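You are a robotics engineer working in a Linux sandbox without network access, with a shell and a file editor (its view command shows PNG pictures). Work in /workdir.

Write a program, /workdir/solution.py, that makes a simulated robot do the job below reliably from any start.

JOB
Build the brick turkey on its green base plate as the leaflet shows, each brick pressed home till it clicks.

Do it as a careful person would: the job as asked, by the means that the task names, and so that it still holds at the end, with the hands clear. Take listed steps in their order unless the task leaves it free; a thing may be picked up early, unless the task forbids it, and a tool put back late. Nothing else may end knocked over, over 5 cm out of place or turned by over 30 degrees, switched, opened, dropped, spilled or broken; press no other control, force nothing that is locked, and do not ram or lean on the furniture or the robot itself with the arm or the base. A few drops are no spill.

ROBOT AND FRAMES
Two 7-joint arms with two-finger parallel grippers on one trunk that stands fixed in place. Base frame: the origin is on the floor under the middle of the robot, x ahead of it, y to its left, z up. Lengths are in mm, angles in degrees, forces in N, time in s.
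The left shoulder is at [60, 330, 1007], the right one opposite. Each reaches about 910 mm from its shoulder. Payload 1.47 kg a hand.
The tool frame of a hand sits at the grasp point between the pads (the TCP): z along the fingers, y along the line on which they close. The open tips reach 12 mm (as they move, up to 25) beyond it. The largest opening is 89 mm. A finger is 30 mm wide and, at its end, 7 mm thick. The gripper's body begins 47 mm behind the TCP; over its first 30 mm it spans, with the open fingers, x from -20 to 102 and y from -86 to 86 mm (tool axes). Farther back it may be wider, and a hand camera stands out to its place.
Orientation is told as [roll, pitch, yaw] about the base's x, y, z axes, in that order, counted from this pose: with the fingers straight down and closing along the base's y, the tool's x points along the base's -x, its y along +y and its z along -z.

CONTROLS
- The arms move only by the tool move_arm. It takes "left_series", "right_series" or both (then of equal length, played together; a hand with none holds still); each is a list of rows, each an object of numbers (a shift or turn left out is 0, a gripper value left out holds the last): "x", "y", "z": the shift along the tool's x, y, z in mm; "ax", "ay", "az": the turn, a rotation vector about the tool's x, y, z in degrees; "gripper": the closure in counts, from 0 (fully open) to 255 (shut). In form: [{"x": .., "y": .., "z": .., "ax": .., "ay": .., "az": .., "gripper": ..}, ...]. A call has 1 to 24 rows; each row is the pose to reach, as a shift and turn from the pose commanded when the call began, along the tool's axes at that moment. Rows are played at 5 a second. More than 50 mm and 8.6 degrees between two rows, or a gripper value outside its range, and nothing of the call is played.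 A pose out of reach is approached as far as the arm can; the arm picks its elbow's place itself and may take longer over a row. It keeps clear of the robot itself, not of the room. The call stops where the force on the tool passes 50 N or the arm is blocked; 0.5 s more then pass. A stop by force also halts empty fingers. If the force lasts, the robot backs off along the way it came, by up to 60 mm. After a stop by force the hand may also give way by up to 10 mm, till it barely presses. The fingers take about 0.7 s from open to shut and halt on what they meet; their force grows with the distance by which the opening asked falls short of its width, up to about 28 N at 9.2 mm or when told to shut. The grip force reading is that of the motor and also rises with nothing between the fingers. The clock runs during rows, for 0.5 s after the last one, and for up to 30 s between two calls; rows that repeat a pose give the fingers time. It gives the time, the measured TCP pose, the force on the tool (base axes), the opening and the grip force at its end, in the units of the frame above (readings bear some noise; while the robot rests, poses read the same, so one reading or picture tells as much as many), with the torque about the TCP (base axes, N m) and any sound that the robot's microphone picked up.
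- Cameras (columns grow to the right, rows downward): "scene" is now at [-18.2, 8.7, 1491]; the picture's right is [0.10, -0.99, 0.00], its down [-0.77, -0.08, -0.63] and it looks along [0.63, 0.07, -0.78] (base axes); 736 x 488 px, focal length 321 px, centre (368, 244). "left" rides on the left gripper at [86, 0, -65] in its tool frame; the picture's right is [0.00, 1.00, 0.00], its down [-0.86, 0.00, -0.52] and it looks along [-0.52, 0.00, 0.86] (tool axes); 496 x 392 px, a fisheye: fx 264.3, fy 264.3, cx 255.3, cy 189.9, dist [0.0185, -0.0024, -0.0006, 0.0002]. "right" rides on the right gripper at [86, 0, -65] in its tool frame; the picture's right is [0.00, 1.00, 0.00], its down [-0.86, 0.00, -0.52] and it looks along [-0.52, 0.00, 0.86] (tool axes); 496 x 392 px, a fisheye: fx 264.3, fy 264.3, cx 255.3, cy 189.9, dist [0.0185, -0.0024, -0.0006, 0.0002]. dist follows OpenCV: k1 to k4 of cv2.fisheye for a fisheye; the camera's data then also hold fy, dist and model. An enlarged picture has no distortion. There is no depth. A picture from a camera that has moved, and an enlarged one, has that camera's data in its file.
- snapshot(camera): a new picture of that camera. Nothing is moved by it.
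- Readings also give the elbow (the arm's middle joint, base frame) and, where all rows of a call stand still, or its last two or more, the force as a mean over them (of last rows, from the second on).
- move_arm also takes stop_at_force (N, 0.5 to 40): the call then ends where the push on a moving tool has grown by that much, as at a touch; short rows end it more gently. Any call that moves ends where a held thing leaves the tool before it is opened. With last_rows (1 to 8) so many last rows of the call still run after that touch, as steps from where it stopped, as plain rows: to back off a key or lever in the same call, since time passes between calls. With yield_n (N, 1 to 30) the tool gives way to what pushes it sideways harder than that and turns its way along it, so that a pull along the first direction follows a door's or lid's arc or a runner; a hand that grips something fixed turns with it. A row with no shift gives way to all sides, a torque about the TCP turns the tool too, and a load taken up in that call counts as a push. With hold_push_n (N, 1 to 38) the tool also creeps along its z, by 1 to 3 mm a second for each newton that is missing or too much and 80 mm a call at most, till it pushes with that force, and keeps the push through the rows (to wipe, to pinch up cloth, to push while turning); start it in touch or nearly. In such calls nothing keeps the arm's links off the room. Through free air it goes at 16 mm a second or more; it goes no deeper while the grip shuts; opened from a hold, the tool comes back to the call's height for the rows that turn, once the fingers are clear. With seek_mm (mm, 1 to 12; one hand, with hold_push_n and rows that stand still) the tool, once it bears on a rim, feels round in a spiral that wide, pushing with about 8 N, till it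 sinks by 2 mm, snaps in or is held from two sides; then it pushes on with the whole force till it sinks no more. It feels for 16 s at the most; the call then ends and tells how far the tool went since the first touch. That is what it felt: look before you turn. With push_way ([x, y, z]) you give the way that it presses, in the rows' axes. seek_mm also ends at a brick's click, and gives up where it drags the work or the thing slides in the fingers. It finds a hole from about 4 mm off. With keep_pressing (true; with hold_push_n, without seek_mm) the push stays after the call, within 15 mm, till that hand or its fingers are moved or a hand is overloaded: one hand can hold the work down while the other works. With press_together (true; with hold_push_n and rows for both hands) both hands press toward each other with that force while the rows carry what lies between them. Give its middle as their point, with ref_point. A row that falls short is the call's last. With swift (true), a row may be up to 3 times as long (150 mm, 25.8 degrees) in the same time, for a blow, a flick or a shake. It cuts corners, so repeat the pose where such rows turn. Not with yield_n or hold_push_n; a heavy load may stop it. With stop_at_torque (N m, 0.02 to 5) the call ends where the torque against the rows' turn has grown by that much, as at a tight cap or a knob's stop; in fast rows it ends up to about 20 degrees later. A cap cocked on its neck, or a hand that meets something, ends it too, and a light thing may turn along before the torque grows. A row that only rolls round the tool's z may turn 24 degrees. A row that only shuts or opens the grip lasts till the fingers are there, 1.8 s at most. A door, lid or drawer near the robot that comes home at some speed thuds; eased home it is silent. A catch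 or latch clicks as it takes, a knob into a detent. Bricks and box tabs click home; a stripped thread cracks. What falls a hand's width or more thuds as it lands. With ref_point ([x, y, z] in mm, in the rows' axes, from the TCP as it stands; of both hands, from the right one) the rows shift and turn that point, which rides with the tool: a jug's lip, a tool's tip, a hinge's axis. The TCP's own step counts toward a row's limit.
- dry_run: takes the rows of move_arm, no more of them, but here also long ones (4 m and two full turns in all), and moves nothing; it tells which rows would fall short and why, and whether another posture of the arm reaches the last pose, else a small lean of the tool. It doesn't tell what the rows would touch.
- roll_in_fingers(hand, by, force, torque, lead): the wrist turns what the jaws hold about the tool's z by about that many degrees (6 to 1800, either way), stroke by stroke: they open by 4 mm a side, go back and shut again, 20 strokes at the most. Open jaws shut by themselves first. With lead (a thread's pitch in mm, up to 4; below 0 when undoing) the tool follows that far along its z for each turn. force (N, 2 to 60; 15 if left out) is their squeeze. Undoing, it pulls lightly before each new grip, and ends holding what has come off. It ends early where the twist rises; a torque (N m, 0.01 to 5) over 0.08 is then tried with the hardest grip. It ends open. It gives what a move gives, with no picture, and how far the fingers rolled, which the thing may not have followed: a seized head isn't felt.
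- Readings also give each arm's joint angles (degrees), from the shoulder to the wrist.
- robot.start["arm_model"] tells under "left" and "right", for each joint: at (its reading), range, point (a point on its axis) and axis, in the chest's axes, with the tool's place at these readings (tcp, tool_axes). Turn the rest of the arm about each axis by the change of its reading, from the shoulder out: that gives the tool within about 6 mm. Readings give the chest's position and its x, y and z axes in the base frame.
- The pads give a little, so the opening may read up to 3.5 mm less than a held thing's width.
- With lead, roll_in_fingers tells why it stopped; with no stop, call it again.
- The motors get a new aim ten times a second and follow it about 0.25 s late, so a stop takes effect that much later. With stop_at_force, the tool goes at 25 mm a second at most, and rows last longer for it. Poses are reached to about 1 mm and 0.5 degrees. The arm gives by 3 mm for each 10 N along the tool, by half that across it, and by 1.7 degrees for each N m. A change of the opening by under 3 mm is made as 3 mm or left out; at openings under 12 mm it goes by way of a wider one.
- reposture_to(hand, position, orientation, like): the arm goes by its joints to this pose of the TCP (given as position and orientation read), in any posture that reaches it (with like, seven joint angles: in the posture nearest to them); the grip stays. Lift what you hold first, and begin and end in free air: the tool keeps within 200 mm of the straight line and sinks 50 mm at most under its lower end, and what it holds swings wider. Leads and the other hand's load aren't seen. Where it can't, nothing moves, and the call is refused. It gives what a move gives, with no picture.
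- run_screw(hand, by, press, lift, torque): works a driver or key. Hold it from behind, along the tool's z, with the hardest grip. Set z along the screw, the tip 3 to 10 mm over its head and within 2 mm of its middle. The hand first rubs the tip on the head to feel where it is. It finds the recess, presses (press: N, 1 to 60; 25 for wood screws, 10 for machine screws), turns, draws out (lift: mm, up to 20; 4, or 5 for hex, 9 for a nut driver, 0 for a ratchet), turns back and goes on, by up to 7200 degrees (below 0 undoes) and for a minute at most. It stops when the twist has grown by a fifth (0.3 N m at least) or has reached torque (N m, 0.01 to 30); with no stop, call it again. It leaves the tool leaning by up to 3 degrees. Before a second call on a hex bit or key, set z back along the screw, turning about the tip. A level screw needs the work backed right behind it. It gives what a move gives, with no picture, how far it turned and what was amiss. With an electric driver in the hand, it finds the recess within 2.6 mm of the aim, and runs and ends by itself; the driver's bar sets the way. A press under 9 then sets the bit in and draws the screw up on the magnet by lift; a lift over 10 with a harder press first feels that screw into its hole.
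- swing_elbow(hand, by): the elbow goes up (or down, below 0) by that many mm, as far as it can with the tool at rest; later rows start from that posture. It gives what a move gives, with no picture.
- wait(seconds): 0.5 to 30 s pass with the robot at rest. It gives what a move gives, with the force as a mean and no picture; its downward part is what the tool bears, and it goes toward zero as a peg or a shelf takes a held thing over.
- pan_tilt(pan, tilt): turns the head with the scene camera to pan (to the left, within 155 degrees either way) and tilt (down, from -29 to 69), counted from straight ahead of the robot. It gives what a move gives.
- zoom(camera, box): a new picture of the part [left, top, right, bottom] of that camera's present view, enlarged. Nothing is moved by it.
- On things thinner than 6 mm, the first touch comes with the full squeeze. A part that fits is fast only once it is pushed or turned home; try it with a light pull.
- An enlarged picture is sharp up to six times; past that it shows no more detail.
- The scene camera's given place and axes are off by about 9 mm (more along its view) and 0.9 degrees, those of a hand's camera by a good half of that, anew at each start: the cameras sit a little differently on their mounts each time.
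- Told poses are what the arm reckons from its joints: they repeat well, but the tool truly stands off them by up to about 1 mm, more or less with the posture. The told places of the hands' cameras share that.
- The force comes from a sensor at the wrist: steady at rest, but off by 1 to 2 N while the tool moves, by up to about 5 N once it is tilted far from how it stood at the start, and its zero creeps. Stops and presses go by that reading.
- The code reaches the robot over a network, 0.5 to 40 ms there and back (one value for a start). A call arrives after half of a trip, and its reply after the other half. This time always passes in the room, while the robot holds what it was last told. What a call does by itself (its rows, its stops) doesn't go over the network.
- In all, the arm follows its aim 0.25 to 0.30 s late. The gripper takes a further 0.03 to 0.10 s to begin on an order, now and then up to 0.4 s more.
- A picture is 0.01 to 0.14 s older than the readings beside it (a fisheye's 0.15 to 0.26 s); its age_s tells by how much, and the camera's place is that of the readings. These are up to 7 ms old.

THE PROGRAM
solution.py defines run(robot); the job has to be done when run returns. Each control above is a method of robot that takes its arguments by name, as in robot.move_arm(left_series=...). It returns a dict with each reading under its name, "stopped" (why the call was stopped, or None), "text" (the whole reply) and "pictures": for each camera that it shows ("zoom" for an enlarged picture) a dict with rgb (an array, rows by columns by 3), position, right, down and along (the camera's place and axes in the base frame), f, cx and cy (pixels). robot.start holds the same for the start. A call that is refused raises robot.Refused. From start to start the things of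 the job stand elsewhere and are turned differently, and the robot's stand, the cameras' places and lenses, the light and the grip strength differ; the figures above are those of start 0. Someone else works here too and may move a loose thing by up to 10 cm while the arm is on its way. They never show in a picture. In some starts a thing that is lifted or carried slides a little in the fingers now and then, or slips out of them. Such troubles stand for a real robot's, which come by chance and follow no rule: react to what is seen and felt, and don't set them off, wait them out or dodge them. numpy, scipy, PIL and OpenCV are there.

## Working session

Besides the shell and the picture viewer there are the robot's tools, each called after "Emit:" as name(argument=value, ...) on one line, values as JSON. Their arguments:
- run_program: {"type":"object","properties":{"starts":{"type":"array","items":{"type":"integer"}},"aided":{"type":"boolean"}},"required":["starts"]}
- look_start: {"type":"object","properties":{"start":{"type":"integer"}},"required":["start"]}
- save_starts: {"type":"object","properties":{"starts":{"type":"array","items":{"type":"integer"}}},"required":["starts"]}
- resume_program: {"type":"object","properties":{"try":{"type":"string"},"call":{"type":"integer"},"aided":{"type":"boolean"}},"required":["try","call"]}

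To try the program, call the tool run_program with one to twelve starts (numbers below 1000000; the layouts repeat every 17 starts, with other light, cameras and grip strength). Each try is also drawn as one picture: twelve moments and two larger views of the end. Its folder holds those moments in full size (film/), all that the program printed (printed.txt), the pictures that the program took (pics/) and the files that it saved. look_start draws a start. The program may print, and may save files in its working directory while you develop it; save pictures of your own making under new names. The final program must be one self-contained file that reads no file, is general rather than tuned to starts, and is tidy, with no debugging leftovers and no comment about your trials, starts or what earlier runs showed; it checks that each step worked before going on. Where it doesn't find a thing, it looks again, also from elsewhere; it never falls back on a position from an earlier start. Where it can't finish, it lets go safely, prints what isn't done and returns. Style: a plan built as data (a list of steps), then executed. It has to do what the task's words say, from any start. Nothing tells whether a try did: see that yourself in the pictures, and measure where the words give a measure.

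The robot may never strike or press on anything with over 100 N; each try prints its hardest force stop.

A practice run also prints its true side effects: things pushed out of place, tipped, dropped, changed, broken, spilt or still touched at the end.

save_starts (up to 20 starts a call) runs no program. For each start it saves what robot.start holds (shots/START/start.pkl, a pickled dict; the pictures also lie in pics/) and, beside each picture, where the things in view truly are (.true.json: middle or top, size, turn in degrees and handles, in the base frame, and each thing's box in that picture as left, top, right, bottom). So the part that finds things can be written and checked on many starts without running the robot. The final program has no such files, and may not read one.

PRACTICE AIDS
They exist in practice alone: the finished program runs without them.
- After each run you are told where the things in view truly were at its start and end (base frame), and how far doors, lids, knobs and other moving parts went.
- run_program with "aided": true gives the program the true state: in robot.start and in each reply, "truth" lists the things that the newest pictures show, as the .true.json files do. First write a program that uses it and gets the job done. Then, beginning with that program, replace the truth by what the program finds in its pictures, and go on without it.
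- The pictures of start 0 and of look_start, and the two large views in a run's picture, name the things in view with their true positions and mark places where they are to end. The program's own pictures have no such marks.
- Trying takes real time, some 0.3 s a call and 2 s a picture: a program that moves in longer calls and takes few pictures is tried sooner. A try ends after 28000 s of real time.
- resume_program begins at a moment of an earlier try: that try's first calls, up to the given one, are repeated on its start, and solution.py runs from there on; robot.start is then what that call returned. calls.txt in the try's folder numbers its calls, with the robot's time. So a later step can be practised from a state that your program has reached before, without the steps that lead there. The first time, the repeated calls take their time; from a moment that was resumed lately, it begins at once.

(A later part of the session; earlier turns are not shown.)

```bash
cd /workdir; wc -l src/*.py; cat src/00_head.py src/10_geometry.py src/20_kinds.py src/25_plan.py
```

```text
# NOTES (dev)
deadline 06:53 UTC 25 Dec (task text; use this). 
   25 src/00_head.py
  150 src/10_geometry.py
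   13 src/20_kinds.py
   42 src/25_plan.py
  118 src/30_view.py
  212 src/40_find.py
  130 src/45_bench.py
  200 src/50_arm.py
   58 src/55_grips.py
  433 src/60_build.py
 1381 total
"""Builds the brick turkey of the leaflet on its green base plate.

Lengths are in mm, angles in degrees, forces in N, and poses are 4 x 4 matrices in the base frame.
"""
from collections import Counter
from contextlib import suppress
from dataclasses import dataclass
from functools import cache, cached_property
from itertools import product

import cv2
import numpy as np
from numpy.linalg import inv, norm
from scipy.optimize import least_squares
from scipy.spatial import ConvexHull
from scipy.spatial.distance import cdist
from scipy.spatial.transform import Rotation

PITCH, PLAY = 16.0, 0.3
BRICK_H, PLATE_H, SLOPE_LIP = 19.2, 6.4, 6.8
STUD_H, STUD_R, HOLE_R = 4.15, 4.6, 2.9
TABLE_GUESS = 750.0
UP = np.array([0.0, 0.0, 1.0])


# ---------------------------------------------------------------- poses

def pose(position=(0, 0, 0), yaw=0.0, tilt=(0, 0, 0)):
    """A 4 x 4 pose: turned by yaw about z, then by the rotation vector tilt (degrees)."""
    matrix = np.eye(4)
    turn = Rotation.from_rotvec(tilt, degrees=True) * Rotation.from_euler("z", yaw, degrees=True)
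    matrix[:3, :3] = turn.as_matrix()
    matrix[:3, 3] = position
    return matrix


def apply(frame, points):
    return np.asarray(points) @ frame[:3, :3].T + frame[:3, 3]


def nudged(frame, change):
    """The frame shifted by change[:3] and turned about its origin by change[3:], in outer axes."""
    result = pose(tilt=change[3:]) @ frame
    result[:3, 3] = frame[:3, 3] + change[:3]
    return result


def raised(frame, height):
    return pose((0, 0, height)) @ frame


def difference(frame, reference):
    """The change that nudges reference into frame."""
    turn = Rotation.from_matrix(frame[:3, :3] @ reference[:3, :3].T).as_rotvec(degrees=True)
    return np.r_[frame[:3, 3] - reference[:3, 3], turn]


def yaw_of(frame):
    return np.degrees(np.arctan2(frame[1, 0] - frame[0, 1], frame[0, 0] + frame[1, 1]))


def tilt_of(frame):
    return np.degrees(np.arccos(np.clip(frame[2, 2], -1, 1)))


def levelled(frame, height):
    return pose((*frame[:2, 3], height), yaw_of(frame))


def wrapped(angle):
    return (angle + 180) % 360 - 180


def heading(angle):
    return np.array([np.cos(np.radians(angle)), np.sin(np.radians(angle))])


# ---------------------------------------------------------------- shapes

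class Solid:
    """A convex body."""

    def __init__(self, corners):
        self.corners = np.array(corners, float)
        self.planes = np.unique(ConvexHull(self.corners).equations.round(6), axis=0)

    @classmethod
    def box(cls, xs, ys, zs):
        return cls(list(product(xs, ys, zs)))

    def distance(self, points):
        """About how far the points lie outside; negative inside."""
        return (points @ self.planes[:, :3].T + self.planes[:, 3]).max(axis=1)

    def hides(self, points, eye):
        """Whether the sight lines from the points to the eye pass through the body."""
        start = points @ self.planes[:, :3].T + self.planes[:, 3] + 0.15
        rate = (eye - points) @ self.planes[:, :3].T
        crossing = -start / np.where(abs(rate) < 1e-9, 1e-9, rate)
        enter = np.where(rate < 0, crossing, 0).max(axis=1).clip(0)
        leave = np.where(rate >= 0, crossing, 1).min(axis=1)
        return enter < leave


class Kind:
    """A kind of brick. Its origin is the middle of its underside, x runs along its length,
    and a slope falls toward +x."""

    def __init__(self, name, colour, length, width, height, form="box"):
        self.name, self.colour, self.height, self.form = name, colour, height, form
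        self.half = np.array([length, width]) * PITCH / 2 - PLAY
        self.radius = self.half[0] if form == "round" else float(np.hypot(*self.half))
        self.period = 360 if form == "slope" else 90 if length == width else 180
        cells = [(np.arange(n) - (n - 1) / 2) * PITCH for n in (length, width)]
        self.studs = np.array([c for c in product(*cells) if form != "slope" or c[0] < 0])
        x, y = self.half
        if form == "round":
            outline = [(*(x * heading(a)), 0) for a in range(0, 360, 10)]
            depth = (0, 0, height)
        else:
            roof = [(x, SLOPE_LIP), (0, height)] if form == "slope" else [(x, height)]
            outline = [(a, -y, b) for a, b in [(-x, height), (-x, 0), (x, 0)] + roof]
            depth = (0, 2 * y, 0)
        outline, depth = np.array(outline, float), np.array(depth, float)
        self.body = Solid(np.r_[outline, outline + depth])
        tops = [(*(stud + STUD_R * heading(a)), height + STUD_H) for stud in self.studs for a in range(0, 360, 90)]
        points = np.r_[self.body.corners, tops]
        self.hull = points[ConvexHull(points).vertices]
        edges = self._body_edges(outline, depth)
        self.on_stud = np.arange(len(edges) + len(rims := self._stud_rims())) >= len(edges)
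        self.points, self.tangents, *self.faces = np.array(edges + rims).transpose(1, 0, 2)

    @staticmethod
    def _body_edges(outline, depth):
        """Points along the edges of a prism, each with its direction and its two faces' normals."""
        axis = depth / norm(depth)
        sides = np.roll(outline, -1, axis=0) - outline
        normals = np.cross(sides, axis) / norm(sides, axis=1)[:, None]
        normals *= np.sign(normals[0] @ (outline[0] - outline.mean(axis=0)))
        edges = []
        for i, (corner, side, normal) in enumerate(zip(outline, sides, normals)):
            for start, line, other in ((corner, side, -axis), (corner + depth, side, axis),
                                       (corner, depth, normals[i - 1])):
                count = max(1, round(norm(line) / 2))
                edges += [(start + line * (k + 0.5) / count, line / norm(line), normal, other)
                          for k in range(count)]
        return edges

    def _stud_rims(self):
        rims = []
        for centre, (radius, facing, count) in product(self.studs, ((STUD_R, 1, 12), (HOLE_R, -1, 8))):
            for angle in np.arange(count) * 360 / count:
                out = np.r_[heading(angle), 0]
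                rims.append((np.r_[centre, self.height + STUD_H] + radius * out,
                             np.cross(UP, out), UP, facing * out))
        return rims

    def distinct(self, tilts):
        """Those of the tilts that no symmetry of the brick turns into one another."""
        return [t for t in tilts if np.degrees(np.arctan2(t[1], t[0])).round() % 360 < self.period]

    def facing(self, eye):
        """Which edge points show as an edge from this eye: creases that face it, and outlines."""
        a, b = (((eye - self.points) * normal).sum(axis=1) > 0 for normal in self.faces)
        crease = (self.faces[0] * self.faces[1]).sum(axis=1) < 0.9
        return np.where(crease, a | b, a ^ b)

    def hides(self, points, eye):
        hidden = self.body.hides(points, eye)
        for level in (self.height + STUD_H, self.height + STUD_H / 2):
            share = (level - points[:, 2]) / (eye[2] - points[:, 2])
            through = points[:, :2] + share[:, None] * (eye[:2] - points[:, :2])
            near = cdist(through, self.studs).min(axis=1) < STUD_R + 0.3
            hidden |= near & (share > 1e-3) & (share < 1)
        return hidden


BASE = Kind("green base plate", "green", 8, 6, PLATE_H)
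ORANGE_PLATE = Kind("orange 2x4 plate", "orange", 4, 2, PLATE_H)
ORANGE_4 = Kind("orange 2x4 brick", "orange", 4, 2, BRICK_H)
BROWN_4 = Kind("brown 2x4 brick", "brown", 4, 2, BRICK_H)
BROWN_2 = Kind("brown 2x2 brick", "brown", 2, 2, BRICK_H)
RED_3 = Kind("red 2x3 brick", "red", 3, 2, BRICK_H)
RED_2 = Kind("red 2x2 brick", "red", 2, 2, BRICK_H)
YELLOW_4 = Kind("yellow 2x4 brick", "yellow", 4, 2, BRICK_H)
YELLOW_SLOPE = Kind("yellow sloped brick", "yellow", 2, 2, BRICK_H, "slope")
YELLOW_PLATE = Kind("yellow 2x3 plate", "yellow", 3, 2, PLATE_H)
BLACK_ROUND = Kind("black round brick", "black", 2, 2, BRICK_H, "round")


# ---------------------------------------------------------------- the plan

@dataclass(frozen=True)
class Step:
    """One brick of the leaflet. The base plate's x runs along its length and its y toward the tail."""
    number: int                 # the leaflet's step
    kind: Kind
    centre: tuple               # in studs from the middle of the plate
    level: float                # of its underside, above the plate
    turn: float = 0
    hand_turns: tuple = (0, 180)    # the ways that the hand may stand over the plate
    hand_shift: tuple = (0, 0)      # off the brick's middle, to keep the fingers off its neighbours
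    away: tuple = (0, 0)            # the side on which it comes down clear of its neighbours

    @property
    def place(self):
        return pose((*(PITCH * np.array(self.centre)), BASE.height + self.level), self.turn)

    def __str__(self):
        return f"step {self.number} ({self.kind.name})"


FROM_FRONT = (90,)
PLAN = [
    Step(2, ORANGE_PLATE, (0, -2), 0),
    Step(3, BROWN_4, (0, 0), 0, hand_turns=FROM_FRONT, away=(0, 1)),
    Step(3, BROWN_4, (0, 2), 0, hand_turns=(90, 270), away=(0, 1)),
    Step(4, RED_3, (-1.5, 2), BRICK_H),
    Step(4, RED_3, (1.5, 2), BRICK_H, away=(1, 0)),
    Step(5, BROWN_4, (0, 0), BRICK_H, hand_turns=FROM_FRONT, hand_shift=(0, -3), away=(0, -1)),
    Step(6, ORANGE_4, (-2, 2), 2 * BRICK_H, hand_shift=(6, 0)),
    Step(6, ORANGE_4, (2, 2), 2 * BRICK_H, hand_shift=(-6, 0), away=(1, 0)),
    Step(7, YELLOW_4, (0, 2), 3 * BRICK_H),
    Step(7, YELLOW_SLOPE, (-3, 2), 3 * BRICK_H, turn=180, hand_shift=(-2, 0), away=(-1, 0)),
    Step(7, YELLOW_SLOPE, (3, 2), 3 * BRICK_H, hand_shift=(2, 0), away=(1, 0)),
    Step(8, RED_2, (0, 0), 2 * BRICK_H, hand_turns=FROM_FRONT, hand_shift=(0, -5), away=(0, -1)),
    Step(9, YELLOW_PLATE, (0, -0.5), 3 * BRICK_H, turn=90, hand_turns=FROM_FRONT, hand_shift=(0, 6), away=(0, -1)),
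    Step(10, BROWN_2, (0, 0), 3 * BRICK_H + PLATE_H, hand_turns=FROM_FRONT, hand_shift=(0, -3), away=(0, -1)),
    Step(11, BLACK_ROUND, (0, 0), 4 * BRICK_H + PLATE_H, hand_turns=FROM_FRONT),
]
```

```bash
cd /workdir; cat src/30_view.py src/40_find.py
```

```text
# ---------------------------------------------------------------- pictures

def camera_frame(picture):
    """The camera's told pose: x to the right, y down and z ahead."""
    frame = pose(picture["position"])
    axes = np.c_[picture["right"], picture["down"], picture["along"]]
    frame[:3, :3] = Rotation.from_matrix(axes).as_matrix()
    return frame


class View:
    """An undistorted picture with its camera, whose told pose is put right by correction."""

    def __init__(self, picture, correction=np.eye(4)):
        self.told = camera_frame(picture)
        self.frame = self.told @ correction
        self.focal = picture["f"]
        self.centre = np.array([picture["cx"], picture["cy"]]) - 0.5
        self.rgb = picture["rgb"].astype(np.float32)
        self.size = np.array(self.rgb.shape[1::-1])
        smooth = cv2.GaussianBlur(self.rgb, (0, 0), 0.7)
        self.slopes = [cv2.Sobel(smooth, cv2.CV_32F, *d, scale=1 / 8) for d in ((1, 0), (0, 1))]
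        self.level = cv2.GaussianBlur(norm(self.rgb, axis=2), (0, 0), 4) + 25

    @property
    def eye(self):
        return self.frame[:3, 3]

    def project(self, points, frame=None):
        local = apply(inv(self.frame if frame is None else frame), points)
        return self.centre + self.focal * local[..., :2] / np.maximum(local[..., 2:], 1)

    def contains(self, pixels, margin=3):
        return ((pixels > margin) & (pixels < self.size - 1 - margin)).all(axis=-1)

    def scale(self, point):
        """Pixels to the mm at this point."""
        return self.focal / max(1, (point - self.eye) @ self.frame[:3, 2])

    def edges_across(self, pixels, normals, reach):
        """The edges that lines through the pixels cross: their offsets and their strengths (0..1)."""
        steps = np.arange(-np.ceil(reach) - 1, np.ceil(reach) + 2)
        line = (pixels[:, None] + steps[:, None] * normals[:, None]).astype(np.float32)
        dx, dy = (cv2.remap(slope, line, None, cv2.INTER_LINEAR) for slope in self.slopes)
        nx, ny = normals.T[:, :, None, None]
        across, along = norm(dx * nx + dy * ny, axis=2), norm(dx * ny - dy * nx, axis=2)
        before, here, after = across[:, :-2], across[:, 1:-1], across[:, 2:]
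        peak = (here > before) & (here >= after)
        offsets = steps[1:-1] + peak * 0.5 * (after - before) / np.maximum(2 * here - before - after, 1e-6)
        level = cv2.remap(self.level, pixels[:, None].astype(np.float32), None, cv2.INTER_LINEAR,
                          borderMode=cv2.BORDER_REPLICATE)
        contrast = (peak * (here - 1.5 * along[:, 1:-1]).clip(0) / level) ** 2
        return offsets, contrast / (contrast + EDGE_CONTRAST ** 2)


EDGE_CONTRAST = 0.025


class Outline:
    """The edges that a view should show of a rigid group of parts, each a (kind, pose in the group)."""

    def __init__(self, view, parts, frame, blinds=()):
        """blinds are (shape, pose in the base frame) of other things that may be in the way."""
        self.view = view
        columns = []
        for index, (kind, place) in enumerate(parts):
            shown = kind.facing(apply(inv(frame @ place), view.eye))
            columns.append((apply(place, kind.points[shown]), kind.tangents[shown] @ place[:3, :3].T,
                            kind.on_stud[shown], np.full(shown.sum(), index)))
        columns = [np.concatenate(column) for column in zip(*columns)]
        points = apply(frame, columns[0])
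        hidden = np.zeros(len(points), bool)
        for shape, place in [(kind, frame @ place) for kind, place in parts] + list(blinds):
            back = inv(place)
            hidden |= shape.hides(apply(back, points), apply(back, view.eye))
        inside = view.contains(view.project(points))
        self.in_view = inside[~hidden].mean() if not hidden.all() else 0.0
        self.points, self.tangents, self.on_stud, self.part = (c[inside & ~hidden] for c in columns)

    def match(self, frame, blur, which=slice(None)):
        """For each point: its pixel and normal, the offset of the picture's edge, and a weight."""
        points = self.points[which]
        pixels = self.view.project(apply(frame, points))
        ahead = self.view.project(apply(frame, points + 0.1 * self.tangents[which])) - pixels
        normals = ahead[:, ::-1] * [1, -1] / np.maximum(norm(ahead, axis=1), 1e-9)[:, None]
        offsets, strengths = self.view.edges_across(pixels, normals, 2.5 * blur)
        chances = strengths * np.exp(-0.5 * (offsets / blur) ** 2)
        total = chances.sum(axis=1)
        return pixels, normals, (chances * offsets).sum(axis=1) / (total + 1e-9), total / (total + 0.25)

    def fit(self, frame, prior, spread, blurs):
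        """Draws the pose onto the picture's edges, from coarse to fine (blurs, in mm), while it
        is held to the prior with the given spread in each of its six coordinates."""
        scale = self.view.scale(frame[:3, 3])
        stiffness = np.diag(1 / np.square(spread))
        for blur in blurs:
            which = ~self.on_stud if blur > 1.3 else np.ones(len(self.points), bool)
            if which.sum() < 8:
                continue
            blur = max(blur * scale, 0.7)
            for _ in range(3):
                pixels, normals, offsets, weights = self.match(frame, blur, which)
                moved = (self.view.project(apply(nudged(frame, 0.01 * d), self.points[which]))
                         for d in np.eye(6))
                rates = np.array([((m - pixels) * normals).sum(axis=1) / 0.01 for m in moved]).T
                weighted = rates.T * weights / blur ** 2
                pull = weighted @ offsets + stiffness @ difference(prior, frame)
                frame = nudged(frame, np.linalg.solve(weighted @ rates + stiffness, pull))
        return frame

    def support(self, frame, which=slice(None)):
        """The share of the edges that the picture bears out."""
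        if len(self.points[which]) < 8:
            return 0.0
        blur = max(0.3 * self.view.scale(frame[:3, 3]), 0.7)
        return float(self.match(frame, blur, which)[3].mean() / 0.8)


# ---------------------------------------------------------------- finding things

# Ranges of hue, saturation and brightness, with the mat taken as white.
COLOURS = {
    "green": ((100, 170), (0.35, 1.0), (0.15, 2.0)),
    "red": ((-15, 12), (0.55, 1.0), (0.20, 2.0)),
    "orange": ((13, 31), (0.73, 1.0), (0.33, 2.0)),
    "yellow": ((32, 55), (0.68, 1.0), (0.33, 2.0)),
    "brown": ((5, 36), (0.16, 0.73), (0.10, 0.52)),
    "black": ((-60, 300), (0.00, 0.33), (0.00, 0.3)),
    "white": ((-60, 300), (0.00, 0.13), (0.62, 2.0)),
}
CLEARLY_SEEN, BARELY_SEEN = 0.68, 0.52
COARSE, MEDIUM, FINE = (3, 2, 1.4), (1, 0.6), (0.4, 0.3)


def corners_of(parts, frame):
    return np.concatenate([apply(frame @ place, kind.hull) for kind, place in parts])


class Sighting:
    """A group of parts fitted to a view, starting from a guess that is good to a few mm."""

    def __init__(self, view, parts, guess, spread, blinds=()):
        self.view, self.parts = view, parts
        outline = Outline(view, parts, guess, blinds)
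        fits = [outline.fit(guess, guess, spread, blurs) for blurs in (COARSE + MEDIUM, MEDIUM)]
        rough = max(fits, key=outline.support)
        self.outline = Outline(view, parts, rough, blinds)
        self.frame = self.outline.fit(rough, guess, spread, FINE)
        self.support = self.outline.support(self.frame)
        self.body_support = self.outline.support(self.frame, ~self.outline.on_stud)

    @property
    def evidence(self):
        """Grows with the length of the edges that the picture bears out, less those it doesn't."""
        return len(self.outline.points) * (self.support - 0.5)

    @property
    def corners(self):
        return corners_of(self.parts, self.frame)

    def steadied(self, expected, tilt_limit, height_limit=0.0):
        """The pose fitted anew with the expected tilt and height, as far as they lie within these
        limits of what was seen: a picture tells them less well than the rest."""
        change = difference(self.frame, expected)
        if norm(change[3:5]) > tilt_limit:
            return self.frame
        free = np.array([1, 1, abs(change[2]) > height_limit, 0, 0, 1])
        guess = nudged(expected, change * free)
        return self.outline.fit(guess, guess, np.where(free, 3, 0.03), MEDIUM + FINE)


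class Chart:
    """A view redrawn from above, at one cell to the mm, on the level plane through centre."""

    def __init__(self, view, centre, reach):
        self.view, self.level = view, centre[2]
        self.corner = centre[:2] - reach
        self.places = np.mgrid[:2 * reach[0] + 1, :2 * reach[1] + 1].transpose(1, 2, 0) + self.corner
        pixels = view.project(np.insert(self.places, 2, self.level, axis=2)).astype(np.float32)
        self.seen = view.contains(pixels)
        smooth = cv2.GaussianBlur(view.rgb, (0, 0), 0.5 * max(1, view.scale(centre)))
        self.rgb = cv2.remap(smooth, pixels, None, cv2.INTER_LINEAR, borderMode=cv2.BORDER_REPLICATE)

    @cached_property
    def edges(self):
        """For each of eight directions, how strong an edge runs that way at or beside each cell."""
        dx, dy = np.gradient(self.rgb, axis=(0, 1))
        level = cv2.GaussianBlur(norm(self.rgb, axis=2), (0, 0), 3) + 25
        layers = []
        for tx, ty in (heading(22.5 * i).astype(np.float32) for i in range(8)):
            across, along = norm(dx * ty - dy * tx, axis=2), norm(dx * tx + dy * ty, axis=2)
            contrast = ((across - 1.5 * along).clip(0) / level) ** 2
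            strength = self.seen * contrast / (contrast + (2 * EDGE_CONTRAST) ** 2)
            layers.append(cv2.GaussianBlur(cv2.dilate(strength, np.ones((2, 2))), (0, 0), 0.7))
        return np.array(layers)

    @cached_property
    def hsv(self):
        pixels = self.rgb[self.seen]
        white = np.median(pixels[pixels[:, 2] >= np.percentile(pixels[:, 2], 88)], axis=0)
        hsv = cv2.cvtColor(self.rgb / white, cv2.COLOR_RGB2HSV)
        hsv[..., 0] = (hsv[..., 0] + 60) % 360 - 60
        return hsv

    def coloured(self, colour):
        low, high = np.transpose(COLOURS[colour])
        return self.seen & ((self.hsv >= low) & (self.hsv <= high)).all(axis=2)

    def covered(self, points, margin=0):
        """The cells behind the convex hull of the points, and within margin of it."""
        mask = np.zeros(self.seen.shape, np.uint8)
        hull = cv2.convexHull(self.cells(points)[:, ::-1].round().astype(np.int32))
        cv2.fillConvexPoly(mask, hull, 1)
        if margin:
            cv2.polylines(mask, [hull], True, 1, 2 * margin)
        return mask > 0

    def cells(self, points):
        """Where the points appear on the chart."""
        eye = self.view.eye
        return eye[:2] + (self.level - eye[2]) / (points[:, 2:] - eye[2]) * (points[:, :2] - eye[:2]) - self.corner

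    def search(self, parts, frames, shifts, blinds=(), count=3):
        """Tries each frame at each shift, and gives the poses whose edges match best."""
        results = []
        for frame in frames:
            outline = Outline(self.view, parts, frame, blinds)
            pick = slice(None, None, 1 + len(outline.points) // 400)
            points, tangents = outline.points[pick], outline.tangents[pick]
            if len(points) < 20:
                continue
            cells = self.cells(apply(frame, points))
            ahead = self.cells(apply(frame, points + tangents)) - cells
            direction = np.round(np.arctan2(ahead[:, 1], ahead[:, 0]) * 8 / np.pi).astype(int) % 8
            at = (np.round(cells).astype(int) + shifts[:, None]).clip(0, np.array(self.seen.shape) - 1)
            scores = self.edges[direction, at[..., 0], at[..., 1]].mean(axis=1)
            results.append((scores.max(), pose((*shifts[scores.argmax()], 0)) @ frame))
        return [frame for _, frame in sorted(results, key=lambda result: -result[0])[:count]]


def turned(frame, turns):
    return [nudged(frame, np.array([0, 0, 0, 0, 0, turn])) for turn in turns]


def spot(view, parts, guesses, radius, spread, blinds=()):
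    """The best sighting of the parts within radius of one of the guesses, or None."""
    size = int(radius + parts[0][0].radius + 45)
    chart = Chart(view, apply(guesses[0], (0, 0, parts[0][0].height)), (size, size))
    shifts = np.array([s for s in product(range(-radius, radius + 1, 2), repeat=2) if np.hypot(*s) <= radius])
    frames = guesses[:1] + chart.search(parts, guesses, shifts, blinds)
    best = max((Sighting(view, parts, frame, spread, blinds) for frame in frames), key=lambda s: s.support)
    return best if min(best.support, best.body_support) > BARELY_SEEN else None


def calibrate(sightings, frame, frame_spread, camera_spread):
    """The correction of a camera's told pose, and the pose of one thing, that agree best with
    its sightings of that thing. Also gives the mean misfit in pixels."""
    seen = []
    for sighting in sightings:
        view, outline = sighting.view, sighting.outline
        pixels, normals, offsets, weights = outline.match(sighting.frame, max(0.7, 0.3 * view.scale(frame[:3, 3])))
        seen.append((view, outline.points, pixels + normals * offsets[:, None], normals * np.sqrt(weights)[:, None]))

    def misfits(x):
        correction, placed = nudged(np.eye(4), x[:6]), nudged(frame, x[6:])
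        return np.concatenate([((view.project(apply(placed, points), view.told @ correction) - pixels)
                                * normals).sum(axis=1) for view, points, pixels, normals in seen])

    spread = np.r_[camera_spread, frame_spread]
    x = least_squares(lambda x: np.r_[misfits(x * spread) / 5, x], np.zeros(12)).x * spread
    return nudged(np.eye(4), x[:6]), nudged(frame, x[6:]), float(abs(misfits(x)).mean())


def share(mask, width):
    """How much of the square round each cell is set."""
    return cv2.blur(mask.astype(np.float32), (width, width))


def largest_patch(mask):
    count, labels, stats, _ = cv2.connectedComponentsWithStats((share(mask, 7) > 0.7).astype(np.uint8))
    return labels == 1 + stats[1:, cv2.CC_STAT_AREA].argmax() if count > 1 else np.zeros_like(mask)


def resting(kind, place, yaw, tilt):
    """The pose of a brick that is tilted and turned so, and rests on the place."""
    frame = pose(yaw=yaw) @ pose(tilt=tilt)
    corners = apply(frame, kind.hull)
    frame[:3, 3] = place - np.r_[apply(frame, (0, 0, kind.height / 2))[:2], corners[:, 2].min()]
    return frame


UPRIGHT = [(0, 0, 0)]
LEANING = [(*(18 * heading(angle)), 0) for angle in range(0, 360, 90)]
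TUMBLED = [(*(90 * heading(angle)), 0) for angle in range(0, 360, 90)] + [(180, 0, 0)]


def identify(chart, kinds, tilts, place, shifts, blinds):
    """Sightings of bricks of these kinds, with these tilts, near the place."""
    sightings = []
    for kind in kinds:
        parts, yaws = [(kind, np.eye(4))], range(0, kind.period if tilts is UPRIGHT else 360, 10)
        frames = [resting(kind, place, yaw, tilt) for yaw, tilt in product(yaws, kind.distinct(tilts))]
        sightings += [Sighting(chart.view, parts, frame, (8, 8, 4, 8, 8, 10), blinds)
                      for frame in chart.search(parts, frames, shifts, blinds)]
    return [sighting for sighting in sightings if sighting.outline.in_view > 0.9]


def find_bricks(chart, kinds, tilts, level, free, blinds):
    """Sightings of loose bricks at the patches of their colours on the free cells of the chart."""
    found = []
    for colour in COLOURS:
        candidates = [kind for kind in kinds if kind.colour == colour]
        left = chart.coloured(colour) & free
        while candidates and (filled := share(left, 23)).max() > 0.5:
            peak = np.array(np.unravel_index(filled.argmax(), filled.shape))
            shifts = np.argwhere(filled[::2, ::2] > 0.35) * 2 - peak
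            place = np.r_[peak + chart.corner, level]
            sightings = identify(chart, candidates, tilts, place, shifts[norm(shifts, axis=1) < 32], blinds)
            for sighting in sightings:
                inside, rim = chart.covered(sighting.corners), chart.covered(sighting.corners, 6)
                spill = left[rim & ~chart.covered(sighting.corners, 1)].mean()
                sighting.support -= 0.3 * max(0, spill - 0.1) + 0.3 * max(0, 0.5 - left[inside].mean())
            left &= norm(chart.places - place[:2], axis=2) > 22
            best = max(sightings, key=lambda sighting: sighting.evidence, default=None)
            if best and best.support > BARELY_SEEN:
                found.append(best)
                left &= ~chart.covered(best.corners, 4)
    return found
```

```bash
cd /workdir; cat src/45_bench.py src/50_arm.py
```

```text
# ---------------------------------------------------------------- what lies where

@dataclass(eq=False)
class Brick:
    kind: Kind
    frame: np.ndarray

    @property
    def centre(self):
        return apply(self.frame, (0, 0, self.kind.height / 2))


class Bench:
    """What is known of the table: the mat, the model on it, the loose bricks and other things."""

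    def __init__(self):
        self.level = TABLE_GUESS
        self.mat = None
        self.base = None
        self.built = [(BASE, np.eye(4))]
        self.loose = []
        self.clutter = np.zeros((0, 2))

    @property
    def top(self):
        return self.level + corners_of(self.built, np.eye(4))[:, 2].max()

    def model_blinds(self):
        return [(kind, self.base @ place) for kind, place in self.built]

    def on_model(self, brick):
        return (abs(apply(inv(self.base), brick.centre)[:2]) < BASE.half).all()

    def inside_mat(self, place):
        """How far the place lies inside the mat's edge."""
        return cv2.pointPolygonTest(self.mat, tuple(map(float, place[:2])), True)

    def room(self, hand, opening, ignore=None):
        """The least gap between the gripper in this pose and the things round it."""
        parts = [(b.kind, b.frame) for b in self.loose if b is not ignore] + self.model_blinds()
        points = [apply(frame, kind.points) for kind, frame in parts if norm(frame[:2, 3] - hand[:2, 3]) < 220]
        if not points:
            return np.inf
        local = apply(inv(hand), np.concatenate(points))
        return min(solid.distance(local).min() for solid in hand_solids(round(opening)))

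    def room_to_clutter(self, hand, opening=50):
        """The same for the things behind the mat, which are taken to be tall."""
        near = self.clutter[norm(self.clutter - hand[:2, 3], axis=1) < 200]
        if not len(near):
            return np.inf
        local = apply(inv(hand), np.insert(near, 2, hand[2, 3] + 90, axis=1))
        return min(solid.distance(local).min() for solid in hand_solids(round(opening)))

    def cruise(self, place):
        """The height at which the TCP, with a brick below it, passes over everything at this place."""
        nearness = 1 if self.base is None else np.clip((230 - norm(place - self.base[:2, 3])) / 80, 0, 1)
        return self.level + 82 + nearness * max(0, self.top - self.level - 34)

    def find_mat(self, view):
        """Takes the mat's outline from a wide view, and gives the place where most green is."""
        chart = Chart(view, np.array([600.0, 0.0, self.level]), (400, 800))
        mat = chart.places[largest_patch(chart.coloured("white"))].astype(np.float32)
        if len(mat) < 20000:
            raise Setback("the mat isn't in view")
        self.mat = cv2.boxPoints(cv2.minAreaRect(mat))
        near = chart.covered(np.insert(self.mat, 2, self.level, axis=1), 20)
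        green = share(chart.coloured("green") & near, 101)
        return np.r_[chart.places.reshape(-1, 2)[green.argmax()], self.level]

    def find_model(self, view, near):
        turns = range(0, 180 if len(self.built) == 1 else 360, 6)
        sighting = spot(view, self.built, turned(pose(near), turns), 40, (10, 10, 15, 1, 1, 10))
        if sighting is None:
            raise Setback("the base plate isn't in view")
        self.place_model(sighting.frame)
        return sighting

    def place_model(self, frame):
        """While the plate is bare, its front is chosen as the long side away from the robot."""
        self.base = frame @ pose(yaw=180) if len(self.built) == 1 and frame[0, 1] > 0 else frame

    def find_clutter(self, chart):
        """The cells beside and behind the mat that show big things: white ones, or finely patterned."""
        pattern = np.minimum(*(share(chart.edges[i] > 0.3, 25) for i in (0, 4))) > 0.08
        things = pattern | (share(chart.coloured("white"), 9) > 0.8)
        things &= chart.places[..., 0] > self.mat[:, 0].mean()
        things &= ~chart.covered(np.insert(self.mat, 2, self.level, axis=1), 12)
        _, labels, stats, _ = cv2.connectedComponentsWithStats(things.astype(np.uint8))
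        return things & (stats[labels, cv2.CC_STAT_AREA] > 5000)

    def find_loose(self, charts, wanted):
        """Finds the wanted bricks (a list of kinds): the upright ones first, then those that aren't."""
        clutter = [self.find_clutter(chart) for chart in charts]
        self.clutter = np.concatenate([c.places[::6, ::6][mask[::6, ::6]] for c, mask in zip(charts, clutter)])
        found, sure = [], []
        for tilts in (UPRIGHT, LEANING, TUMBLED):
            missing = Counter(wanted) - Counter(sighting.parts[0][0] for sighting in sure)
            for chart, things in zip(charts, clutter):
                free = chart.covered(np.insert(self.mat, 2, self.level, axis=1), 200) & (share(things, 15) < 0.1)
                free &= chart.places[..., 0] > self.mat[:, 0].min() - 45
                for corners in [s.corners for s in sure] + [corners_of([p], self.base) for p in self.built[1:]]:
                    free &= ~chart.covered(corners, 3)
                found += find_bricks(chart, missing, tilts, self.level - 3, free, self.model_blinds())
            chosen = self.choose(found, wanted)
            sure = [sighting for sighting in chosen if sighting.support > CLEARLY_SEEN]
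        self.loose = [self.rested(sighting) for sighting in chosen]

    @staticmethod
    def choose(sightings, wanted):
        """The best sightings: one for a place, and no more of a kind than are wanted."""
        chosen, missing = [], Counter(wanted)
        for sighting in sorted(sightings, key=lambda sighting: -sighting.evidence):
            kind, middle = sighting.parts[0][0], sighting.corners.mean(axis=0)
            if missing[kind] > 0 and all(norm((middle - s.corners.mean(axis=0))[:2]) > 24 for s in chosen):
                missing[kind] -= 1
                chosen.append(sighting)
        return chosen

    def rested(self, sighting):
        """The brick of a sighting from afar, slid along the line of sight until it rests on something."""
        brick = Brick(sighting.parts[0][0], sighting.frame)
        flat = tilt_of(brick.frame) < 6 and self.inside_mat(brick.centre) > 0
        gap = sighting.corners[:, 2].min() - (self.level if flat else self.level - 6)
        if abs(gap) < 20:
            sight = brick.centre - sighting.view.eye
            brick.frame = pose(-gap * sight / sight[2]) @ brick.frame
        return brick


# ---------------------------------------------------------------- the arms

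SHOULDER = np.array([60.0, 330.0, 1007.0])
ARM_LENGTH, WRIST_OFFSET, HAND_LENGTH = 648.0, 76.0, 247.0
TWIST_LIMIT = 150.0
PARK, PARK_YAW, PARK_JOINTS = (260.0, 500.0, 1000.0), 120.0, [-40, -45, 0, 147, 0, 78, -100]
MAX_OPENING = 89.0
ROW_SHIFT, ROW_TURN, ROWS_PER_CALL = 44.0, 8.0, 20
TOOL_AXES = np.diag([-1.0, 1.0, -1.0, 1.0])


class Setback(Exception):
    """Something didn't go as meant, so the step has to begin anew."""


def tip_length(opening):
    """How far the fingertips reach beyond the TCP."""
    return np.interp(opening, (0, 19, 31, 40, 50, 65, 75, 89), (24.2, 24.9, 24.6, 24.1, 22.8, 19.7, 17.1, 11.9))


@cache
def hand_solids(opening):
    """The gripper's shape in the hand frame: camera and body, fingers, knuckles."""
    tip, pad = -tip_length(opening), opening / 2
    finger = [(pad, tip), (pad + 7, tip), (pad + 11, tip + 36), (pad, tip + 36)]
    knuckle = [(pad, tip + 36), (pad + 20, tip + 36), (pad + 42, tip + 55), (pad + 42, 120), (0, 120)]
    return [Solid.box((-105, 20), (-42, 42), (47, 300)), Solid.box((-50, 50), (-50, 50), (77, 300))] + [
        Solid([(x, side * y, z) for x in (-half, half) for y, z in shape])
        for shape, half in ((finger, 15), (knuckle, 20)) for side in (1, -1)]


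def line(start, goal, step=ROW_SHIFT):
    """The rows of a straight move."""
    change = difference(goal, start)
    count = int(np.ceil(max(norm(change[:3]) / step, norm(change[3:]) / ROW_TURN, 0.5)))
    return [nudged(start, change * (i + 1) / count) for i in range(count)]


def zoom(robot, camera, lens, frame, points):
    """An enlarged picture of the part of the camera's view that holds the points."""
    local = apply(inv(frame), points)
    aside = norm(local[:, :2], axis=1, keepdims=True) + 1e-9
    angle = np.arctan2(aside, local[:, 2:])
    spread = angle if lens.get("model") == "fisheye" else np.tan(angle.clip(0, 1.4))
    pixels = [lens["cx"], lens["cy"]] + lens["f"] * spread * local[:, :2] / aside
    size = np.array(lens["rgb"].shape[1::-1])
    low, high = pixels.min(axis=0).clip(0, size - 40), pixels.max(axis=0).clip(40, size)
    return robot.zoom(camera=camera, box=[float(v) for v in (*low, *high)])["pictures"]["zoom"]


class Arm:
    """One arm. Its hand frame sits at the TCP, with z up along the fingers, y along the line on
    which they close, and the camera on the -x side."""

    def __init__(self, robot, side, bench):
        self.robot, self.side, self.bench, self.readings = robot, side, bench, robot.start
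        self.sign = 1 if side == "left" else -1
        self.shoulder = SHOULDER * [1, self.sign, 1]
        self.lens = robot.start["pictures"][side]
        self.mount = inv(self.hand) @ camera_frame(self.lens)
        self.correction = np.eye(4)
        self.calibrated = self.parked = False
        self.aim, self.held, self.clicks = self.hand, None, 0

    def read(self, name):
        return self.readings[f"{self.side}_{name}"]

    @property
    def hand(self):
        frame = pose(self.read("position"))
        frame[:3, :3] = Rotation.from_euler("xyz", self.read("orientation"), degrees=True).as_matrix()
        return frame

    def polar(self, hand):
        """A pose as seen from the shoulder: radius, azimuth, height, the wrist's twist from the
        middle of its range, and the lean as a rotation vector."""
        out = hand[:2, 3] - self.shoulder[:2]
        azimuth, yaw = np.degrees(np.arctan2(out[1], out[0])), yaw_of(hand)
        lean = difference(hand, pose(yaw=yaw))[3:]
        return np.r_[norm(out), azimuth, hand[2, 3], wrapped(yaw - azimuth - 180), lean]

    def from_polar(self, values):
        radius, azimuth, height, twist, *lean = values
        return pose((*(self.shoulder[:2] + radius * heading(azimuth)), height), azimuth + twist + 180, lean)

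    def slack(self, hand):
        """How much farther than this pose the arm could stretch."""
        wrist = apply(hand, (0, 0, HAND_LENGTH)) - self.shoulder
        along = wrist @ hand[:3, 2]
        return ARM_LENGTH - np.hypot(along, norm(wrist - along * hand[:3, 2]) - WRIST_OFFSET)

    def radius(self, place):
        return norm(np.asarray(place)[..., :2] - self.shoulder[:2], axis=-1)

    def reaches(self, hand):
        return self.slack(hand) > 3 and abs(self.polar(hand)[3]) < TWIST_LIMIT

    def note(self, readings, aim):
        """Takes in a reply, and keeps track of the commanded pose, from which rows are counted.
        The arm reaches that pose only roughly, so the readings correct it only bit by bit."""
        self.readings = readings
        self.clicks += "click" in str(readings.get("heard"))
        miss = difference(self.hand, aim)
        pushing, astray = norm(self.read("ft_force")) > 5, norm(miss[:3]) > 2.5 or norm(miss[3:]) > 1.3
        self.aim = nudged(aim, miss * (0 if pushing else 1 if astray else 0.2))

    def play(self, poses, opening=None, **options):
        """Moves the hand through the poses. Returns why it stopped early, if it did."""
        self.parked = False
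        grip = {} if opening is None else {"gripper": round(255 * (1 - opening / MAX_OPENING))}
        for first in range(0, len(poses), ROWS_PER_CALL):
            batch, back = poses[first:][:ROWS_PER_CALL], TOOL_AXES @ inv(self.aim)
            changes = [difference(back @ goal @ TOOL_AXES, np.eye(4)) for goal in batch]
            rows = [dict(zip(("x", "y", "z", "ax", "ay", "az"), map(float, c)), **grip) for c in changes]
            self.readings = self.robot.move_arm(**{f"{self.side}_series": rows}, **options)
            if stopped := self.readings["stopped"]:
                way, made = difference(batch[-1], self.aim), difference(self.hand, self.aim)
                self.note(self.readings, nudged(self.aim, way * (made[:3] @ way[:3]) / (way[:3] @ way[:3] + 1e-6)))
                return stopped
            self.note(self.readings, batch[-1])
        return None

    def follow(self, poses, opening=None, **options):
        """Like play, where nothing should be in the way."""
        if stopped := self.play(poses, opening, **options):
            raise Setback(stopped)

    def move(self, goal, opening=None):
        self.follow(line(self.aim, goal), opening)

    def feel(self, goal, force=5.0, step=4.0):
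        """Moves slowly toward the goal. Returns whether the hand met something on the way."""
        return bool(self.play(line(self.aim, goal, step), stop_at_force=force))

    def settle(self, goal, tolerance, point=(0, 0, 0)):
        """Comes down on the goal afresh until that point of the hand is within tolerance of its
        place, since the arm doesn't make steps under a mm."""
        for _ in range(5):
            if norm((apply(goal, point) - apply(self.hand, point))[:2]) < tolerance:
                return
            self.follow([raised(goal, 4), goal])

    def grip(self, opening):
        self.follow([self.hand], opening)
        return self.read("width")

    def let_go(self, play):
        """Opens the fingers by this much, and gives the brick that they held."""
        brick, self.held = Brick(self.held.kind, self.hand @ self.held.frame), None
        self.bench.loose.append(brick)
        self.grip(min(self.read("width") + play, MAX_OPENING))
        return brick

    def travel(self, goal, opening=None):
        """Goes round the shoulder to the goal, over what lies on the table and short of what stands behind."""
        start, end = self.polar(self.aim), self.polar(goal)
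        wrist = self.sign * self.read("joint angles")[6]
        start[3] = wrist + wrapped(start[3] - wrist)
        change = end - start
        shift = norm([change[0], np.radians(change[1]) * max(start[0], end[0]), change[2]])
        turn = np.hypot(change[1] + change[3], norm(change[4:]))
        if shift < 15 and turn < 15:
            return self.move(goal, opening)
        poses = [self.aim]
        for part in np.linspace(0, 1, 2 + int(max(shift / ROW_SHIFT, turn / ROW_TURN))):
            values = start + part * change
            while 0 < part < 1 and self.bench.room_to_clutter(self.from_polar(values)) < 15:
                values[0] -= 10
            way = self.from_polar(values)
            way = raised(way, max(0, self.bench.cruise(way[:2, 3]) - way[2, 3]))
            if part > 0:
                poses += line(poses[-1], way, ROW_SHIFT + 2)
            elif way[2, 3] > poses[-1][2, 3] + 3:
                poses += line(poses[-1], way) + [way]
        if poses[-1][2, 3] > goal[2, 3] + 1:
            poses += [poses[-1]] + line(poses[-1], goal)
        self.follow(poses[1:], opening)

    def park(self):
        """Takes the arm out of the way, and its elbow back up."""
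        if self.parked:
            return
        position, yaw = np.array(PARK) * [1, self.sign, 1], PARK_YAW * self.sign
        self.travel(pose(position, yaw))
        if abs(self.read("joint angles")[2]) > 15:
            with suppress(self.robot.Refused):
                self.note(self.robot.reposture_to(hand=self.side, position=position.tolist(),
                                                  orientation=[0, 0, yaw], like=PARK_JOINTS), pose(position, yaw))
        self.parked = True

    def look(self, points):
        self.note(self.robot.wait(seconds=0.5), self.aim)
        frame = self.hand @ self.mount @ self.correction
        return View(zoom(self.robot, self.side, self.lens, frame, points), self.correction)

    def blinds(self):
        """The parts of the gripper that can get in the camera's way."""
        return [(solid, self.hand) for solid in hand_solids(round(self.read("width")))[2:]]
```

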